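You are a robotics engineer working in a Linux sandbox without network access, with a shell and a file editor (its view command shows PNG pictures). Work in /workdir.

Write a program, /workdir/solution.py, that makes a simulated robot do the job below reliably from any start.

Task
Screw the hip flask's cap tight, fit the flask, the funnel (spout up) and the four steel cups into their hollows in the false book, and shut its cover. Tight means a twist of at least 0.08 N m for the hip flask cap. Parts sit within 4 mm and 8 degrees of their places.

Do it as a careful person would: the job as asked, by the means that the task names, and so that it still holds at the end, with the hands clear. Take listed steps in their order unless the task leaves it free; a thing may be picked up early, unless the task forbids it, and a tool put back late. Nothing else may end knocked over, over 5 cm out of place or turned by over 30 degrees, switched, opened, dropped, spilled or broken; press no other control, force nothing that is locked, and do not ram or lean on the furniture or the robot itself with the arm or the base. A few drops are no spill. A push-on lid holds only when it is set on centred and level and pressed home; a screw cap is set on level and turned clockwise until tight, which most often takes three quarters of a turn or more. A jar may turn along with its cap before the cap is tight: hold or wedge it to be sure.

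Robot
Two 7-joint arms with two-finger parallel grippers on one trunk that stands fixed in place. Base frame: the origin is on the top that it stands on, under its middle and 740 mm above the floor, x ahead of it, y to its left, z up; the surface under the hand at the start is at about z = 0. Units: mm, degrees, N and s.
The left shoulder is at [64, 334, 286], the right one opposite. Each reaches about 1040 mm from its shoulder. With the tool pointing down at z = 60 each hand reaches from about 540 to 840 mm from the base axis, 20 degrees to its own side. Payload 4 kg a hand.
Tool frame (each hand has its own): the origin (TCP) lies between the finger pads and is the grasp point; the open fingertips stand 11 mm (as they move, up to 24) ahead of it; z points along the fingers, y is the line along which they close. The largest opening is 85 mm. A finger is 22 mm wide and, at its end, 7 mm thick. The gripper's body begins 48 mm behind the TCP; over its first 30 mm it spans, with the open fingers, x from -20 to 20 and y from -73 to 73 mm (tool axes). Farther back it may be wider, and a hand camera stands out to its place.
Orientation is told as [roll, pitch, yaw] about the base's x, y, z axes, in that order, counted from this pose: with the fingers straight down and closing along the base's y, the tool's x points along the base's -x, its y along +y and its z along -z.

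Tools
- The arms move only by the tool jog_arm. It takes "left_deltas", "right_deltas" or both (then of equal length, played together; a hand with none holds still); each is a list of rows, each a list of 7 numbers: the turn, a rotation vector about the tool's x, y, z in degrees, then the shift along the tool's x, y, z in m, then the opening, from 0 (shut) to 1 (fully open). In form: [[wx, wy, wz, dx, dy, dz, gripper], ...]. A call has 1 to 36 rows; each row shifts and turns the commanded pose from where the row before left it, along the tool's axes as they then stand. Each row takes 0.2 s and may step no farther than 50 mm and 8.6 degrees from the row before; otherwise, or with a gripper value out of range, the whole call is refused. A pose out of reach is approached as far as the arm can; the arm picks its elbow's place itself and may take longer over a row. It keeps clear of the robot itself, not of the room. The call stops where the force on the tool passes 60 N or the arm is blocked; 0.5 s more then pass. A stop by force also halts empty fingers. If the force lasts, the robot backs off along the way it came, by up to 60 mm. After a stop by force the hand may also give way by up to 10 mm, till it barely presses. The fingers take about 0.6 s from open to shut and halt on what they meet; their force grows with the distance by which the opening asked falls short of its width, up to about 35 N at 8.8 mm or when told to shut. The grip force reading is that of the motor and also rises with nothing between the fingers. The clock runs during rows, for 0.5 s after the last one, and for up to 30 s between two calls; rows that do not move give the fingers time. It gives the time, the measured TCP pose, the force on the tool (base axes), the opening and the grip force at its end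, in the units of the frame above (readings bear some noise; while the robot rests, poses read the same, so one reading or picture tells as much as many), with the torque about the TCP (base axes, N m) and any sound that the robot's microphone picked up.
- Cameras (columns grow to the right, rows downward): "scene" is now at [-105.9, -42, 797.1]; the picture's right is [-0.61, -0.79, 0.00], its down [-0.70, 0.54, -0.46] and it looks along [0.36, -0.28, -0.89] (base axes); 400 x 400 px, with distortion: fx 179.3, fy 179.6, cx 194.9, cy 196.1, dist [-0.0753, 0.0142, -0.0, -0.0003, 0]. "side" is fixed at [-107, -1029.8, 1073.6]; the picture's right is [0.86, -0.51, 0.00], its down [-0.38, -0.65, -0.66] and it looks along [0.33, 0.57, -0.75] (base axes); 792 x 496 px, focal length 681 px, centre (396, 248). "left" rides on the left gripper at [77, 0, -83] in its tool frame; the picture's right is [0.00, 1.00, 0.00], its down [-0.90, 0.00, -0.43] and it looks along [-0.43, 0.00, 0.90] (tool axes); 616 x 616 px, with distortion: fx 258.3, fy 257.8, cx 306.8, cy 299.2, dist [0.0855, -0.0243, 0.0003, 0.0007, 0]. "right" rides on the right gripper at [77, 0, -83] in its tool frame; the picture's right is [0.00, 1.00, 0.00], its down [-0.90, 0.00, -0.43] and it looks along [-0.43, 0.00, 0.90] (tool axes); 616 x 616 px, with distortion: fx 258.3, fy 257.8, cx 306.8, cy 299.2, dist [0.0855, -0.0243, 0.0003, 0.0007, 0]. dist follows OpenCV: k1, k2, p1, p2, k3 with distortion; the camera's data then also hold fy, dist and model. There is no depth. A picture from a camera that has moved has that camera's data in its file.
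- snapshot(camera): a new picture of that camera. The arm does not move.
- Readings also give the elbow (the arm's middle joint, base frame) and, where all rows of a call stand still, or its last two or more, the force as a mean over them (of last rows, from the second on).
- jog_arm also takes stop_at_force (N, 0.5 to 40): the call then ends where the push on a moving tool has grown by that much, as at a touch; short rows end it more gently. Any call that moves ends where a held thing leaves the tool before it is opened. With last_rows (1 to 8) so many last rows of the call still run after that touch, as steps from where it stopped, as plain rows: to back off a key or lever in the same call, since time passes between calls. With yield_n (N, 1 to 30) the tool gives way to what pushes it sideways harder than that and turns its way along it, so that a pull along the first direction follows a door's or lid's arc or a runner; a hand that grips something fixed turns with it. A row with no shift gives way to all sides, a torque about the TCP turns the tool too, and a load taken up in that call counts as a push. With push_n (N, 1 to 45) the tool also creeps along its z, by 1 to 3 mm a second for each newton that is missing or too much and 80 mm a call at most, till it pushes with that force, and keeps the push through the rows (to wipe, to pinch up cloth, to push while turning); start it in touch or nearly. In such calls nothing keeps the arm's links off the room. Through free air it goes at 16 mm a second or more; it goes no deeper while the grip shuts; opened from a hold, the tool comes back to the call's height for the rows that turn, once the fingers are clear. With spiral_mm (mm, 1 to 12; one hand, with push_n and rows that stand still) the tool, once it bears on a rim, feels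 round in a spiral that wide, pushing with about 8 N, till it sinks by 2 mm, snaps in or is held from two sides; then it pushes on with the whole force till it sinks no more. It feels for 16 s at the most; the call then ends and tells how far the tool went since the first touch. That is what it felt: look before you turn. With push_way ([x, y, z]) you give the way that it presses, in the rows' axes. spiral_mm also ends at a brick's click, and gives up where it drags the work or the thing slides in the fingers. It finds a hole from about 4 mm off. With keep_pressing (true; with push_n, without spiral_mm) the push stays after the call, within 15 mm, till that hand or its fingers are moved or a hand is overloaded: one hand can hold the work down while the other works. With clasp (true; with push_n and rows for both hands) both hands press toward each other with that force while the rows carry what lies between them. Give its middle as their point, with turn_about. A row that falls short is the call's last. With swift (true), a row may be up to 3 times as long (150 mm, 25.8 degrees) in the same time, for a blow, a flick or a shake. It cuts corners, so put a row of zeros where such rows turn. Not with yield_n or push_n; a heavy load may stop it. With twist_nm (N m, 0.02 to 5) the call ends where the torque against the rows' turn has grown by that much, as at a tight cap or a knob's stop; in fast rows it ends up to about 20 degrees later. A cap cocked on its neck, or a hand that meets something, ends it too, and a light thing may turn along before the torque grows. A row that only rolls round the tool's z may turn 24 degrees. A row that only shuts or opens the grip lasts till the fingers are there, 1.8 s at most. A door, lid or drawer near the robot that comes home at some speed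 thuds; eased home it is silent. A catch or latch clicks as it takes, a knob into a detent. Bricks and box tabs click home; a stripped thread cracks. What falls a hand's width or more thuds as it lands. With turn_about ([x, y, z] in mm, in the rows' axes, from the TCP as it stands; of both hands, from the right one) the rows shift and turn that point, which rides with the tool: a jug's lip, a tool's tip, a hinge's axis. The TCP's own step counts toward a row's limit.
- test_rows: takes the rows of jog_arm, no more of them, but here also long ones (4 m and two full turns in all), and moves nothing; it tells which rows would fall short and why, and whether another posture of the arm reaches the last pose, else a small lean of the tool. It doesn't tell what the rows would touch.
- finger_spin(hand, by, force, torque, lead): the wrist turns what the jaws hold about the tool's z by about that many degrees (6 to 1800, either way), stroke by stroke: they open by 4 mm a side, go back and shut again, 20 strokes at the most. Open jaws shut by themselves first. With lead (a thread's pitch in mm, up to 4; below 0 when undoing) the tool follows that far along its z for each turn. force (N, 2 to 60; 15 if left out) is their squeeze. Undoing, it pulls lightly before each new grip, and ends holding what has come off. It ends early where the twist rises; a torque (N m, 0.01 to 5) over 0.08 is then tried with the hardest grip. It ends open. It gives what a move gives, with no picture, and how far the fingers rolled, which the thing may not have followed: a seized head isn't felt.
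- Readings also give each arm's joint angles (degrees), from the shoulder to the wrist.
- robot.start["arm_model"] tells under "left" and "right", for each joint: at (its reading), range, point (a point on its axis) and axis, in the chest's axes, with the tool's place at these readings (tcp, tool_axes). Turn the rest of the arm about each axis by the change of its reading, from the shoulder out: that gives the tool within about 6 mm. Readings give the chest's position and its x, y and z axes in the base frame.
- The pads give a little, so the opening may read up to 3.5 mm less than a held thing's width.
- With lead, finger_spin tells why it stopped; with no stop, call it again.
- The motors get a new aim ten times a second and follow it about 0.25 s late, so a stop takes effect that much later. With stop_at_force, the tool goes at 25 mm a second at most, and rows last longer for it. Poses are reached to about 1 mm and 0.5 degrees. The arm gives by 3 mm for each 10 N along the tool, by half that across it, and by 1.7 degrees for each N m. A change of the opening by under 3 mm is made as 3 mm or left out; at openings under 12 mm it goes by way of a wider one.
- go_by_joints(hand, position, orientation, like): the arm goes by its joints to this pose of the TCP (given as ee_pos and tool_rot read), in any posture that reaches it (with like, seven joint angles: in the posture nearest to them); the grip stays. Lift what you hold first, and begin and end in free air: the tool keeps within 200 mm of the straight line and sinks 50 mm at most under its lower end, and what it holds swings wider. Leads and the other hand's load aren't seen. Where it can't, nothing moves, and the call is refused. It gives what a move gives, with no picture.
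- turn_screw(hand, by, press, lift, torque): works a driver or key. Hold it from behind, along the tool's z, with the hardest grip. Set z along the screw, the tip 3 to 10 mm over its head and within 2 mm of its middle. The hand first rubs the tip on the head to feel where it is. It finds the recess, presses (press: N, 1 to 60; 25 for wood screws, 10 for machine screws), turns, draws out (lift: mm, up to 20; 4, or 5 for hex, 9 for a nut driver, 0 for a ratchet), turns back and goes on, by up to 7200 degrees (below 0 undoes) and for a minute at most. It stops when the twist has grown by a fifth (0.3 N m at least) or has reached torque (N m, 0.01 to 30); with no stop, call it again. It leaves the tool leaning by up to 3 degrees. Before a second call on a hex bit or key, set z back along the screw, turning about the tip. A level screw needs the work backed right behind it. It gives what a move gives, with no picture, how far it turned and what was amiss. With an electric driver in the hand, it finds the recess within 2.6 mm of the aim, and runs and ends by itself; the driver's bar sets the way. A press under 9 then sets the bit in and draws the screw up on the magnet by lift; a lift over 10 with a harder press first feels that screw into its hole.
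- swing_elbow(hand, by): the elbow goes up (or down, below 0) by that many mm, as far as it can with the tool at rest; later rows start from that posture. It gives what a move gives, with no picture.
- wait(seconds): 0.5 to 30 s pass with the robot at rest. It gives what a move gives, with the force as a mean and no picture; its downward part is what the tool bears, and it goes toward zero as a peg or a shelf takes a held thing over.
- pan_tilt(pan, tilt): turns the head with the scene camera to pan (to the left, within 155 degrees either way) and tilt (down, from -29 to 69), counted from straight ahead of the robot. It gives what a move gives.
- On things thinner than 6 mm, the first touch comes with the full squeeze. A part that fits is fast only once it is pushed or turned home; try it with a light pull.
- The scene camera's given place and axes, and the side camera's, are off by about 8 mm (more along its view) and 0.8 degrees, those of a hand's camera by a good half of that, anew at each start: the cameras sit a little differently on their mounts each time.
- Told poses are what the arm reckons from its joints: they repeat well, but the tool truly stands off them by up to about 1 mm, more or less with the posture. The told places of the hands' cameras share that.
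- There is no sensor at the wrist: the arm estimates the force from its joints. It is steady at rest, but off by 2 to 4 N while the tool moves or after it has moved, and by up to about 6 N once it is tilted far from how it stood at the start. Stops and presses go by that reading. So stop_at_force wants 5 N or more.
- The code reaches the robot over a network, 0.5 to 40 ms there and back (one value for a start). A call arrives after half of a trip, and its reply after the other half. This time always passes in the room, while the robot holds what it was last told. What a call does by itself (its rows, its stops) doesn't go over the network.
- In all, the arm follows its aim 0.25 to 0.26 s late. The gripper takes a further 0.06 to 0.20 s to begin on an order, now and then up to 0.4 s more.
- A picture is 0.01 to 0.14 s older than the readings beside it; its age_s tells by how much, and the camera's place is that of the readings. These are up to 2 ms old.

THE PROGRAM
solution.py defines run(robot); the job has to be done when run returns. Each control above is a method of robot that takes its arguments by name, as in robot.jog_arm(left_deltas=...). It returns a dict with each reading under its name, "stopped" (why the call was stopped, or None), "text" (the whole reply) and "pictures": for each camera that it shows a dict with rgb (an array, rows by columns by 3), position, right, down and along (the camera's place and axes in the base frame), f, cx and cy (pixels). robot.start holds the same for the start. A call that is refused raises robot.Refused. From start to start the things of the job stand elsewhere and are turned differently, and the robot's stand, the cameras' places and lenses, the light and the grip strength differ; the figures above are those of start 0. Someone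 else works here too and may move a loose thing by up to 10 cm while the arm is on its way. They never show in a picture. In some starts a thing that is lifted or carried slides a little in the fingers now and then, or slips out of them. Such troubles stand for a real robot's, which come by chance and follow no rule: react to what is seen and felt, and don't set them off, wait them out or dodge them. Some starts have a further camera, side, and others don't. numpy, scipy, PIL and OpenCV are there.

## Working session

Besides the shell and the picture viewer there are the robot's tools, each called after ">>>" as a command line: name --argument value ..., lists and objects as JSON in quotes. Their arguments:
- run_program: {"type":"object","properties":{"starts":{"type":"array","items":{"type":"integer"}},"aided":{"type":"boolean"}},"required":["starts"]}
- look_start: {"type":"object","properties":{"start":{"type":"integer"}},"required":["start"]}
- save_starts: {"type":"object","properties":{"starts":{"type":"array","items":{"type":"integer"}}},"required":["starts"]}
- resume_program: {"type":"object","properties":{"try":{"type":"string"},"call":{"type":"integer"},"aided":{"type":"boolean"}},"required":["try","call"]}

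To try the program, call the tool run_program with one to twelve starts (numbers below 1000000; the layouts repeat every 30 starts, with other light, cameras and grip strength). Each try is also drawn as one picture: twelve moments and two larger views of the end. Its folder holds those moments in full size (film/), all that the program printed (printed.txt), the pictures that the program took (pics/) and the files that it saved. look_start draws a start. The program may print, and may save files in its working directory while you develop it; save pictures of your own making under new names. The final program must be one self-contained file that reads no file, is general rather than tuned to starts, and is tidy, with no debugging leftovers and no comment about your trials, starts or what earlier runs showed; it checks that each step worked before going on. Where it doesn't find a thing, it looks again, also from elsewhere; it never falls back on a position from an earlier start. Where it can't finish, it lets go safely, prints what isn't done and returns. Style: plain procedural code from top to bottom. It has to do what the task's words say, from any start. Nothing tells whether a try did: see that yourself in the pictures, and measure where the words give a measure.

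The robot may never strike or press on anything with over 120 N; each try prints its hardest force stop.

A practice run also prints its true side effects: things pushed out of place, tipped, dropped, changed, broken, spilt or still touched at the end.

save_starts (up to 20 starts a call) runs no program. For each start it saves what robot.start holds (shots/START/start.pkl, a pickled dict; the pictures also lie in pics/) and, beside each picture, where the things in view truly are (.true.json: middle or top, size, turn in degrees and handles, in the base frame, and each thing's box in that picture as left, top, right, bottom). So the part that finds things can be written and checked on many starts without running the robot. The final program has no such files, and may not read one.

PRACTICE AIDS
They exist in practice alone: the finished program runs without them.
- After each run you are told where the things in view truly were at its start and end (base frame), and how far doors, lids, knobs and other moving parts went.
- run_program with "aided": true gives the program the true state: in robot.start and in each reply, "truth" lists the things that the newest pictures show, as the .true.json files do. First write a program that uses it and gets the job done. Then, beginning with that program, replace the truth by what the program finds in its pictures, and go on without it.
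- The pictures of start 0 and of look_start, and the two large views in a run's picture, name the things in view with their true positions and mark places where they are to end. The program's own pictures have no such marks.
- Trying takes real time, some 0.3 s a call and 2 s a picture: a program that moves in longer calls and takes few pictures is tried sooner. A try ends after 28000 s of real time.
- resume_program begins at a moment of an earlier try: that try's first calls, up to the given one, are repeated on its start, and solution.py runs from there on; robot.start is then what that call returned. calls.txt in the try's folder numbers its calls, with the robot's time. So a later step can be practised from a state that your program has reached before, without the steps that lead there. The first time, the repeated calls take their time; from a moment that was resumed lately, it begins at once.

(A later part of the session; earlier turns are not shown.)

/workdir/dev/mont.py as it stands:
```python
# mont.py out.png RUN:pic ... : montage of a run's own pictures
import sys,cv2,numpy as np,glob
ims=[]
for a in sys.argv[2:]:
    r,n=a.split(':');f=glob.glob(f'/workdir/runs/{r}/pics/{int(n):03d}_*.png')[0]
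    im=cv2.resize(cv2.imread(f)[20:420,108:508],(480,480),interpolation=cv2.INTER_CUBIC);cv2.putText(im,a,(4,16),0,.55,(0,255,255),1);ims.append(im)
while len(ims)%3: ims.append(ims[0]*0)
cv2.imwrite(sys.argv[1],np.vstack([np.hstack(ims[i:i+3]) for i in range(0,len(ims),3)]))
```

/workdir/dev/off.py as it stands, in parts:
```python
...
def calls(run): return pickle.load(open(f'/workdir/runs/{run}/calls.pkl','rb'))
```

```bash
cd /workdir; cat > dev/pic.sh <<'EOF'
# pic.sh RUN from to : pictures of a plain run between two times
paste <(grep snapshot /workdir/runs/$1/calls.txt | awk '{print $2}') <(ls /workdir/runs/$1/pics/ | grep png | grep -v ^000_ | sort -n) | awk -v a=$2 -v b=$3 '$1>a && $1<b {printf "%s:%s ",$1,$2}' | sed 's/.png//g'; echo
EOF
sh dev/pic.sh 057_start236 430 1010
```

```text
434.0:288_right 441.5:292_right 447.9:299_right 451.6:304_right 454.1:307_right 457.4:310_right 468.3:314_right 472.4:318_right 477.8:321_right 484.8:325_right 490.5:328_right 494.0:331_right 504.3:335_right 516.7:343_right 518.6:346_right 521.1:349_right 524.2:352_right 540.0:361_right 543.7:364_right 545.6:367_right 551.3:370_right 566.9:380_right 612.5:393_right 616.6:396_right 631.9:403_right 639.8:407_right 654.7:415_right 658.0:419_right 661.6:423_right 665.9:426_right 669.0:429_right 676.5:435_right 689.1:441_right 691.7:444_right 738.8:456_right 741.0:459_right 744.8:462_right 747.3:465_right 793.2:476_right 797.3:479_right 820.8:491_right 826.1:494_right 839.2:498_right 843.9:501_right 852.7:505_right 870.1:509_right 874.2:512_right 876.0:515_right 881.8:519_right 889.6:523_right 896.2:526_right 901.9:529_right 909.8:533_right 925.5:541_left 930.9:545_left 936.9:550_left 959.8:560_left 981.2:576_right 982.8:579_right 986.5:582_right 994.8:588_right 1006.3:591_right 1008.9:594_right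 
```

```bash
cd /workdir && python3 - <<'EOF'
import cv2,glob,numpy as np
ims=[]
for n in (299,304,533,541,545,550,560,576):
    f=glob.glob(f'runs/057_start236/pics/{n}_*.png')[0];im=cv2.resize(cv2.imread(f)[0:460,78:538],(350,350),interpolation=cv2.INTER_AREA);cv2.putText(im,str(n),(4,16),0,.55,(0,255,255),1);ims.append(im)
cv2.imwrite('v/m57.png',np.vstack([np.hstack(ims[:4]),np.hstack(ims[4:])]))
EOF
for n in 299 304 550 560; do cut -c1-140 runs/057_start236/pics/${n}_*.json; echo; done; awk '($2>447 && $2<452) || ($2>955 && $2<970)' runs/057_start236/calls.txt | tr '\n' ';'
```

```text
{"position": [409.6, -809.4, 163.4], "right": [-0.497, 0.8678, -0.0047], "down": [0.6569, 0.3798, 0.6513], "along": [0.5669, 0.3207, -0.7588

{"position": [471.7, -655.9, 313.3], "right": [-0.8652, 0.5013, -0.0032], "down": [0.4517, 0.7823, 0.4289], "along": [0.2176, 0.3696, -0.903

{"position": [525.9, -215.2, 313.4], "right": [-0.0023, -1.0, -0.0002], "down": [-0.9015, 0.002, 0.4327], "along": [-0.4327, 0.0012, -0.9015

{"position": [21.8, -112.4, 174.8], "right": [0.9652, 0.2615, 0.0011], "down": [0.1983, -0.7349, 0.6484], "along": [0.1704, -0.6256, -0.7612

263 447.9 s jog_arm;264 447.9 s snapshot;265 448.2 s test_rows;266 450.0 s jog_arm;267 450.3 s test_rows;268 451.6 s jog_arm;269 451.6 s snapshot;270 451.7 s test_rows;511 957.6 s go_by_joints;512 959.7 s go_by_joints;513 959.8 s snapshot;514 959.9 s test_rows;515 961.0 s jog_arm;516 963.0 s jog_arm;517 964.1 s jog_arm;518 965.4 s jog_arm;519 966.6 s jog_arm;520 967.9 s jog_arm;521 968.0 s test_rows;
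```

View /workdir/v/m57.png

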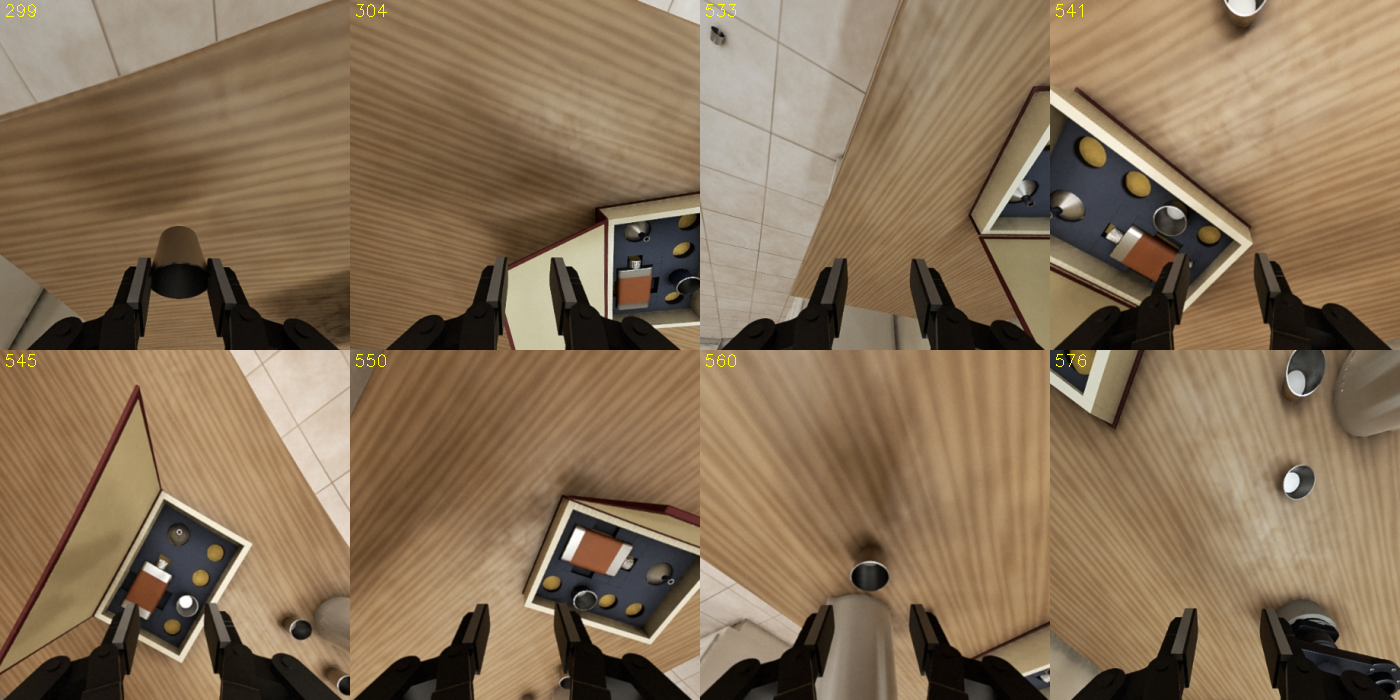

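```bash
cd /workdir && cmp solution.py dev/full_056.py && cat > dev/meas.py <<'EOF'
import numpy as np
def meas(E):
  for s,(b,f,fu,cups,cap) in E.items():
    L=lambda p:complex(p[0]-b[0],p[1]-b[1])*np.exp(-1j*np.radians(b[2]))
    print(s,'flask %.1f mm %d deg'%(abs(L(f)-(-29-37j)),(f[2]-b[2]+90)%180-90),'funnel',fu and round(abs(L(fu)-(-29+76j)),1),'cups',[float(round(min(abs(L(c)-(47+1j*y)) for y in(-81,-27,27,81)),1)) for c in cups],'cap-flask',cap and round(abs(L(cap)-L(f)),1))
EOF
cd dev; python3 - <<'EOF'
from meas import *
meas({235:((294,-273,142),(340,-262,142),(271,-352),[(275,-223),(242,-266),(208,-308),(308,-180)],(309,-302)),
237:((376,-323,-60),(329,-315,119),(426,-259),[(375,-376),(422,-350),(328,-403),(468,-323)],(373,-291)),
238:((333,-378,-178),(362,-340,-178),(364,-453),[(288,-406),(287,-352),(285,-298),(289,-460)],(364,-390)),
239:((313,-353,135),(361,-349,135),(280,-429),[(300,-301),(224,-378),(339,-264),(262,-339)],(326,-384)),
240:((252,-360,131),(298,-358,131),(214,-433),[(161,-378),(241,-308),(202,-344),(282,-272)],(260,-392)),
241:((265,-227,-44),(218,-233,136),(296,-151),[(279,-279),(317,-240),(243,-317),(354,-200)],(253,-196)),
242:((251,-167,-48),(204,-169,133),(287,-92),[(303,-182),(263,-219),(223,-255)],(241,-135)),
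243:((348,-335,-131),(339,-288,49),(424,-364),[(298,-351),(337,-389),(379,-423),(256,-317)],(378,-321)),
244:((478,-371,-4),(446,-407,-4),(453,-293),[(525,-346),(523,-401),(530,-293),(519,-455)],(450,-356)),
245:((330,-263,-153),(340,-218,-153),(392,-317),[(302,-309),(278,-260),(327,-356),(252,-213)],(363,-263)),
246:((414,-383,-11),(379,-414,-11),(399,-303),[(465,-365),(455,-418),(474,-312),(446,-471)],(388,-364))})
EOF
cd ..; python3 dev/mont.py v/m57b.png $(ls runs/057_start242/pics | grep png | sort -n | tail -5 | head -3 | awk -F_ '{printf "057_start242:%d ",$1}')
```

```text
235 flask 0.5 mm 0 deg funnel 1.6 cups [1.4, 1.8, 0.9, 1.2] cap-flask 50.6
237 flask 1.5 mm -1 deg funnel 1.6 cups [1.6, 0.9, 1.8, 1.7] cap-flask 50.1
238 flask 1.3 mm 0 deg funnel 0.6 cups [1.2, 2.0, 1.9, 0.6] cap-flask 50.0
239 flask 2.1 mm 0 deg funnel 1.8 cups [1.2, 1.8, 2.5, 1.3] cap-flask 49.5
240 flask 1.0 mm 0 deg funnel 1.3 cups [1.0, 1.3, 2.1, 0.7] cap-flask 51.0
241 flask 0.6 mm 0 deg funnel 1.5 cups [1.1, 0.6, 1.0, 1.8] cap-flask 50.9
242 flask 1.2 mm 1 deg funnel 2.8 cups [1.9, 1.2, 1.4] cap-flask 50.2
243 flask 0.8 mm 0 deg funnel 1.1 cups [2.1, 1.0, 0.9, 0.3] cap-flask 51.1
244 flask 1.2 mm 0 deg funnel 1.4 cups [2.2, 0.2, 0.7, 0.2] cap-flask 51.2
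245 flask 1.5 mm 0 deg funnel 1.7 cups [1.7, 2.2, 2.2, 1.1] cap-flask 50.5
246 flask 0.6 mm 0 deg funnel 1.0 cups [0.5, 0.5, 1.7, 1.4] cap-flask 50.8
```

View /workdir/v/m57b.png

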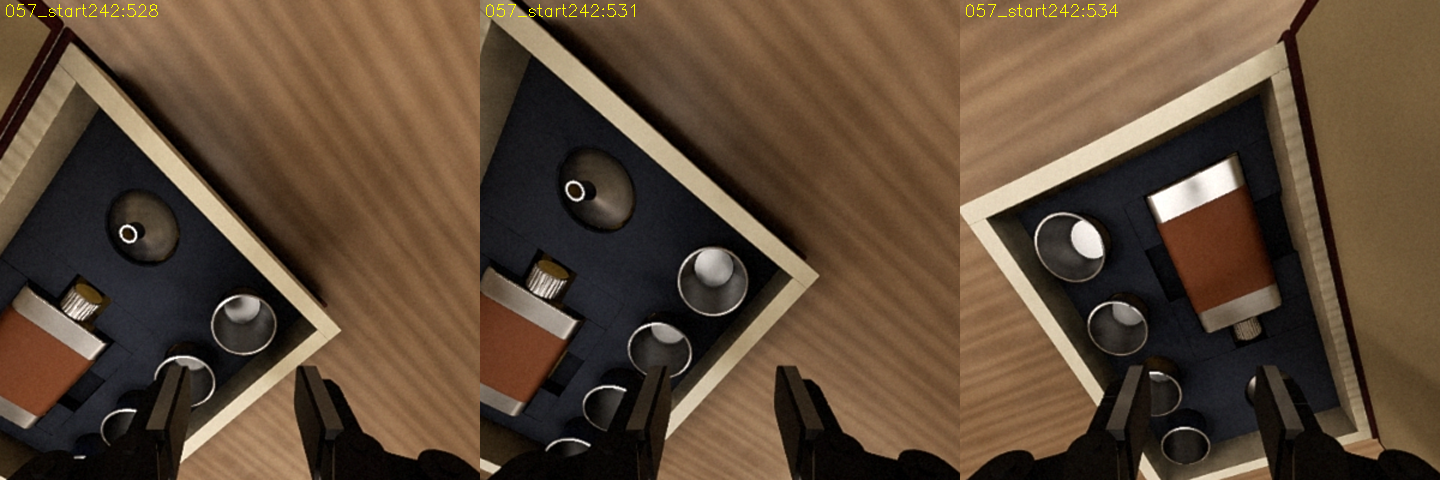

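>>> run_program --starts '[247,248,249,250,251,252]'

```text
start 247: the program ran to its end; ended at 642 s after 398 calls; force stops 0; side effects: none; picture: runs/058_start247/film.png
truly, at the start (base frame, mm): false book middle [523.0, -479.0, 24.0], turned -18.0 degrees; hip flask middle [644.0, -656.0, 10.0], turned 69.0 degrees; small steel funnel middle [442.0, -735.0, 19.0], turned -126.0 degrees; steel cup middle [434.0, -619.0, 18.0], turned 51.0 degrees; steel cup middle [725.0, -597.0, 18.0], turned 35.0 degrees; steel cup middle [141.0, -508.0, 18.0], turned 129.0 degrees; steel cup middle [118.0, -255.0, 18.0], turned -142.0 degrees; hip flask cap middle [550.0, -755.0, 9.0], turned 84.0 degrees; book cover middle [363.0, -427.0, 94.0], turned to 150.0 degrees (shut 0.0, open 150.0)
truly, at the end (base frame, mm): false book middle [525.0, -479.0, 24.0], turned -17.0 degrees; hip flask middle [486.0, -505.0, 16.0], turned -17.0 degrees; small steel funnel middle [518.0, -396.0, 25.0], turned -147.0 degrees; steel cup middle [578.0, -467.0, 24.0], turned 124.0 degrees; steel cup middle [560.0, -519.0, 24.0], turned 63.0 degrees; steel cup middle [544.0, -569.0, 24.0], turned -96.0 degrees; steel cup middle [593.0, -415.0, 24.0], turned 18.0 degrees; hip flask cap middle [501.0, -457.0, 16.0], turned -17.0 degrees
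truly, parts that move: book cover turns from 0 (shut) to 150 (open) degrees: 150 at the start, -0 to 150 on the way, -0 at the end
The job is done.

start 248: the program ran to its end; ended at 609 s after 410 calls; force stops 0; side effects: none; picture: runs/058_start248/film.png
truly, at the start (base frame, mm): false book middle [250.0, -574.0, 24.0], turned -107.0 degrees; hip flask middle [44.0, -589.0, 53.0], turned -128.0 degrees; small steel funnel middle [309.0, -793.0, 19.0], turned 122.0 degrees; steel cup middle [116.0, -757.0, 18.0], turned 95.0 degrees; steel cup middle [24.0, -899.0, 18.0], turned 90.0 degrees; steel cup middle [26.0, -412.0, 18.0], turned 162.0 degrees; steel cup middle [9.0, -171.0, 18.0], turned 178.0 degrees; hip flask cap middle [209.0, -855.0, 8.0], turned -145.0 degrees; book cover middle [299.0, -413.0, 94.0], turned to 150.0 degrees (shut 0.0, open 150.0)
truly, at the end (base frame, mm): false book middle [250.0, -574.0, 24.0], turned -107.0 degrees; hip flask middle [223.0, -534.0, 16.0], turned 73.0 degrees; small steel funnel middle [332.0, -566.0, 25.0], turned 150.0 degrees; steel cup middle [263.0, -625.0, 24.0], turned 138.0 degrees; steel cup middle [210.0, -610.0, 24.0], turned 163.0 degrees; steel cup middle [314.0, -641.0, 24.0], turned -169.0 degrees; steel cup middle [159.0, -594.0, 24.0], turned 160.0 degrees; hip flask cap middle [272.0, -548.0, 16.0], turned -107.0 degrees
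truly, parts that move: book cover turns from 0 (shut) to 150 (open) degrees: 150 at the start, -0 to 150 on the way, -0 at the end
The job is done.

start 249: the program ran to its end; ended at 551 s after 342 calls; force stops 0; side effects: none; picture: runs/058_start249/film.png
truly, at the start (base frame, mm): false book middle [387.0, -287.0, 24.0], turned -77.0 degrees; hip flask middle [272.0, -589.0, 53.0], turned 12.0 degrees; small steel funnel middle [363.0, -573.0, 19.0], turned -133.0 degrees; steel cup middle [285.0, -454.0, 18.0], turned -139.0 degrees; steel cup middle [483.0, -529.0, 18.0], turned 156.0 degrees; steel cup middle [158.0, -81.0, 18.0], turned 53.0 degrees; steel cup middle [31.0, -206.0, 18.0], turned 104.0 degrees; hip flask cap middle [373.0, -664.0, 8.0], turned -16.0 degrees; book cover middle [349.0, -123.0, 94.0], turned to 150.0 degrees (shut 0.0, open 150.0)
truly, at the end (base frame, mm): false book middle [388.0, -287.0, 24.0], turned -77.0 degrees; hip flask middle [344.0, -267.0, 16.0], turned -76.0 degrees; small steel funnel middle [455.0, -241.0, 25.0], turned -60.0 degrees; steel cup middle [372.0, -339.0, 24.0], turned -141.0 degrees; steel cup middle [425.0, -326.0, 24.0], turned 124.0 degrees; steel cup middle [476.0, -313.0, 24.0], turned 69.0 degrees; steel cup middle [321.0, -349.0, 24.0], turned 102.0 degrees; hip flask cap middle [394.0, -255.0, 16.0], turned -76.0 degrees
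truly, parts that move: book cover turns from 0 (shut) to 150 (open) degrees: 150 at the start, -0 to 150 on the way, -0 at the end
At 417 s: the cup did not come to lie between the fingers.
The job is done.

start 250: the program ran to its end; ended at 817 s after 548 calls; force stops 0; side effects: none; picture: runs/058_start250/film.png
truly, at the start (base frame, mm): false book middle [292.0, -217.0, 24.0], turned 110.0 degrees; hip flask middle [397.0, -597.0, 53.0], turned -56.0 degrees; small steel funnel middle [159.0, -384.0, 19.0], turned 112.0 degrees; steel cup middle [358.0, -516.0, 18.0], turned -39.0 degrees; steel cup middle [224.0, -448.0, 18.0], turned -7.0 degrees; steel cup middle [-84.0, -234.0, 18.0], turned -54.0 degrees; steel cup middle [222.0, -38.0, 18.0], turned -57.0 degrees; hip flask cap middle [355.0, -633.0, 8.0], turned 22.0 degrees; book cover middle [349.0, -375.0, 94.0], turned to 150.0 degrees (shut 0.0, open 150.0)
truly, at the end (base frame, mm): false book middle [290.0, -212.0, 24.0], turned 109.0 degrees; hip flask middle [335.0, -228.0, 16.0], turned 109.0 degrees; small steel funnel middle [228.0, -266.0, 25.0], turned -173.0 degrees; steel cup middle [250.0, -177.0, 24.0], turned 110.0 degrees; steel cup middle [199.0, -196.0, 24.0], turned 41.0 degrees; steel cup middle [352.0, -141.0, 24.0], turned 167.0 degrees; steel cup middle [301.0, -158.0, 24.0], turned 67.0 degrees; hip flask cap middle [287.0, -245.0, 16.0], turned -71.0 degrees
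truly, parts that move: book cover turns from 0 (shut) to 150 (open) degrees: 150 at the start, -0 to 150 on the way, -0 at the end
At 142 s: the cap has slipped out of the fingers.
At 517 s: the funnel does not go down into its place.
The job is done.

start 251: the program ran to its end; ended at 770 s after 422 calls; force stops 0; side effects: none; picture: runs/058_start251/film.png
truly, at the start (base frame, mm): false book middle [328.0, -314.0, 24.0], turned 64.0 degrees; hip flask middle [417.0, -562.0, 53.0], turned -84.0 degrees; small steel funnel middle [609.0, -590.0, 19.0], turned -18.0 degrees; steel cup middle [353.0, -662.0, 18.0], turned 170.0 degrees; steel cup middle [587.0, -485.0, 18.0], turned 98.0 degrees; steel cup middle [125.0, -189.0, 18.0], turned -125.0 degrees; hip flask cap middle [462.0, -407.0, 8.0], turned -24.0 degrees; book cover middle [255.0, -465.0, 94.0], turned to 150.0 degrees (shut 0.0, open 150.0)
truly, at the end (base frame, mm): false book middle [328.0, -314.0, 24.0], turned 64.0 degrees; hip flask middle [348.0, -357.0, 16.0], turned -116.0 degrees; small steel funnel middle [246.0, -308.0, 25.0], turned -135.0 degrees; steel cup middle [323.0, -261.0, 24.0], turned -96.0 degrees; steel cup middle [373.0, -284.0, 24.0], turned 73.0 degrees; steel cup middle [277.0, -238.0, 24.0], turned 104.0 degrees; hip flask cap middle [302.0, -335.0, 16.0], turned 64.0 degrees
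truly, parts that move: book cover turns from 0 (shut) to 150 (open) degrees: 150 at the start, -0 to 150 on the way, -0 at the end
The job is done.

start 252: the program ran to its end; ended at 565 s after 345 calls; force stops 0; side effects: none; picture: runs/058_start252/film.png
truly, at the start (base frame, mm): false book middle [327.0, -376.0, 24.0], turned -85.0 degrees; hip flask middle [583.0, -518.0, 53.0], turned 80.0 degrees; small steel funnel middle [517.0, -646.0, 19.0], turned -20.0 degrees; steel cup middle [409.0, -630.0, 18.0], turned -95.0 degrees; steel cup middle [604.0, -717.0, 18.0], turned 163.0 degrees; steel cup middle [-16.0, -237.0, 18.0], turned 5.0 degrees; steel cup middle [80.0, -133.0, 18.0], turned 0.0 degrees; hip flask cap middle [586.0, -657.0, 8.0], turned -9.0 degrees; book cover middle [312.0, -209.0, 94.0], turned to 150.0 degrees (shut 0.0, open 150.0)
truly, at the end (base frame, mm): false book middle [326.0, -379.0, 24.0], turned -86.0 degrees; hip flask middle [287.0, -352.0, 16.0], turned -85.0 degrees; small steel funnel middle [399.0, -343.0, 25.0], turned 7.0 degrees; steel cup middle [358.0, -422.0, 24.0], turned -45.0 degrees; steel cup middle [303.0, -426.0, 24.0], turned -87.0 degrees; steel cup middle [248.0, -431.0, 24.0], turned -98.0 degrees; steel cup middle [411.0, -418.0, 24.0], turned -51.0 degrees; hip flask cap middle [338.0, -347.0, 16.0], turned 95.0 degrees
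truly, parts that move: book cover turns from 0 (shut) to 150 (open) degrees: 150 at the start, -0 to 150 on the way, -0 at the end
The job is done.
```

```bash
cd /workdir; cmp solution.py runs/058_start252/solution.py && echo same file; (cd dev; python3 - <<'EOF'
from meas import *
meas({247:((525,-479,-17),(486,-505,-17),(518,-396),[(578,-467),(560,-519),(544,-569),(593,-415)],(501,-457)),
248:((250,-574,-107),(223,-534,73),(332,-566),[(263,-625),(210,-610),(314,-641),(159,-594)],(272,-548)),
249:((388,-287,-77),(344,-267,-76),(455,-241),[(372,-339),(425,-326),(476,-313),(321,-349)],(394,-255)),
250:((290,-212,109),(335,-228,109),(228,-266),[(250,-177),(199,-196),(352,-141),(301,-158)],(287,-245)),
251:((328,-314,64),(348,-357,-116),(246,-308),[(323,-261),(373,-284),(277,-238)],(302,-335)),
252:((326,-379,-86),(287,-352,-85),(399,-343),[(358,-422),(303,-426),(248,-431),(411,-418)],(338,-347))})
EOF
); cat runs/05[678]_*/printed.txt | sed 's/At [0-9]* s: //; s/^the \(capped flask\|flask\|cup\|cap\|funnel\) //' | sort | uniq -c; grep -l "slipped out" runs/05[678]_*/printed.txt | wc -l; python3 dev/mont.py v/m58.png $(ls runs/058_start251/pics | grep png | sort -n | tail -4 | awk -F_ 'NR!=3{printf "058_start251:%d ",$1}')
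```

```text
same file
247 flask 1.0 mm 0 deg funnel 2.4 cups [0.2, 2.1, 2.6, 0.7] cap-flask 50.3
248 flask 1.5 mm 0 deg funnel 2.6 cups [2.1, 1.1, 1.7, 1.3] cap-flask 51.0
249 flask 1.4 mm 1 deg funnel 0.8 cups [0.3, 0.7, 2.2, 2.4] cap-flask 51.4
250 flask 0.8 mm 0 deg funnel 1.9 cups [1.1, 2.3, 0.7, 1.1] cap-flask 50.9
251 flask 0.9 mm 0 deg funnel 1.6 cups [1.7, 0.4, 2.1] cap-flask 51.0
252 flask 0.7 mm 1 deg funnel 1.9 cups [2.7, 1.9, 0.7, 2.4] cap-flask 51.2
      1 Not done: a cup is not in its hollow; the cover is not shut.
     29 The job is done.
      8 a cup is nowhere to be seen.
      6 did not come to lie between the fingers.
      1 does not go down into its place.
      6 has slid in the fingers.
     14 has slipped out of the fingers.
      2 is not where it was.
      3 there is no clear way for the left hand.
7
```

View /workdir/v/m58.png

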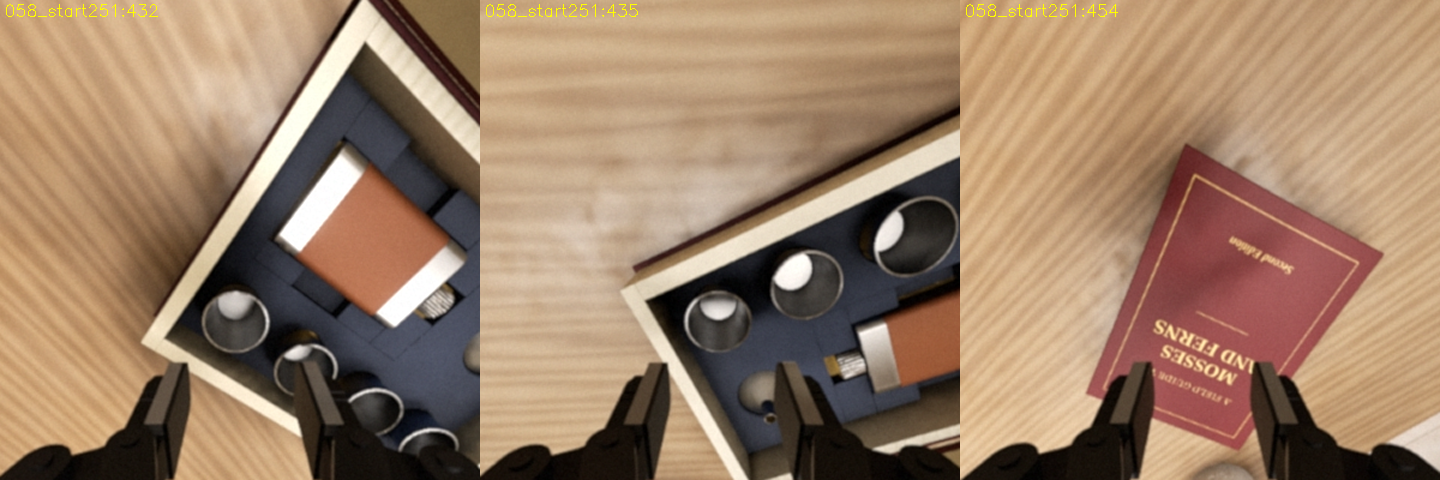

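```bash
cd /workdir && for r in 056_start223 057_start236 058_start252; do cmp solution.py runs/$r/solution.py && echo "$r same"; done; grep -c "truth\|pickle\|open(" solution.py
```

```text
056_start223 same
057_start236 same
058_start252 same
0
```

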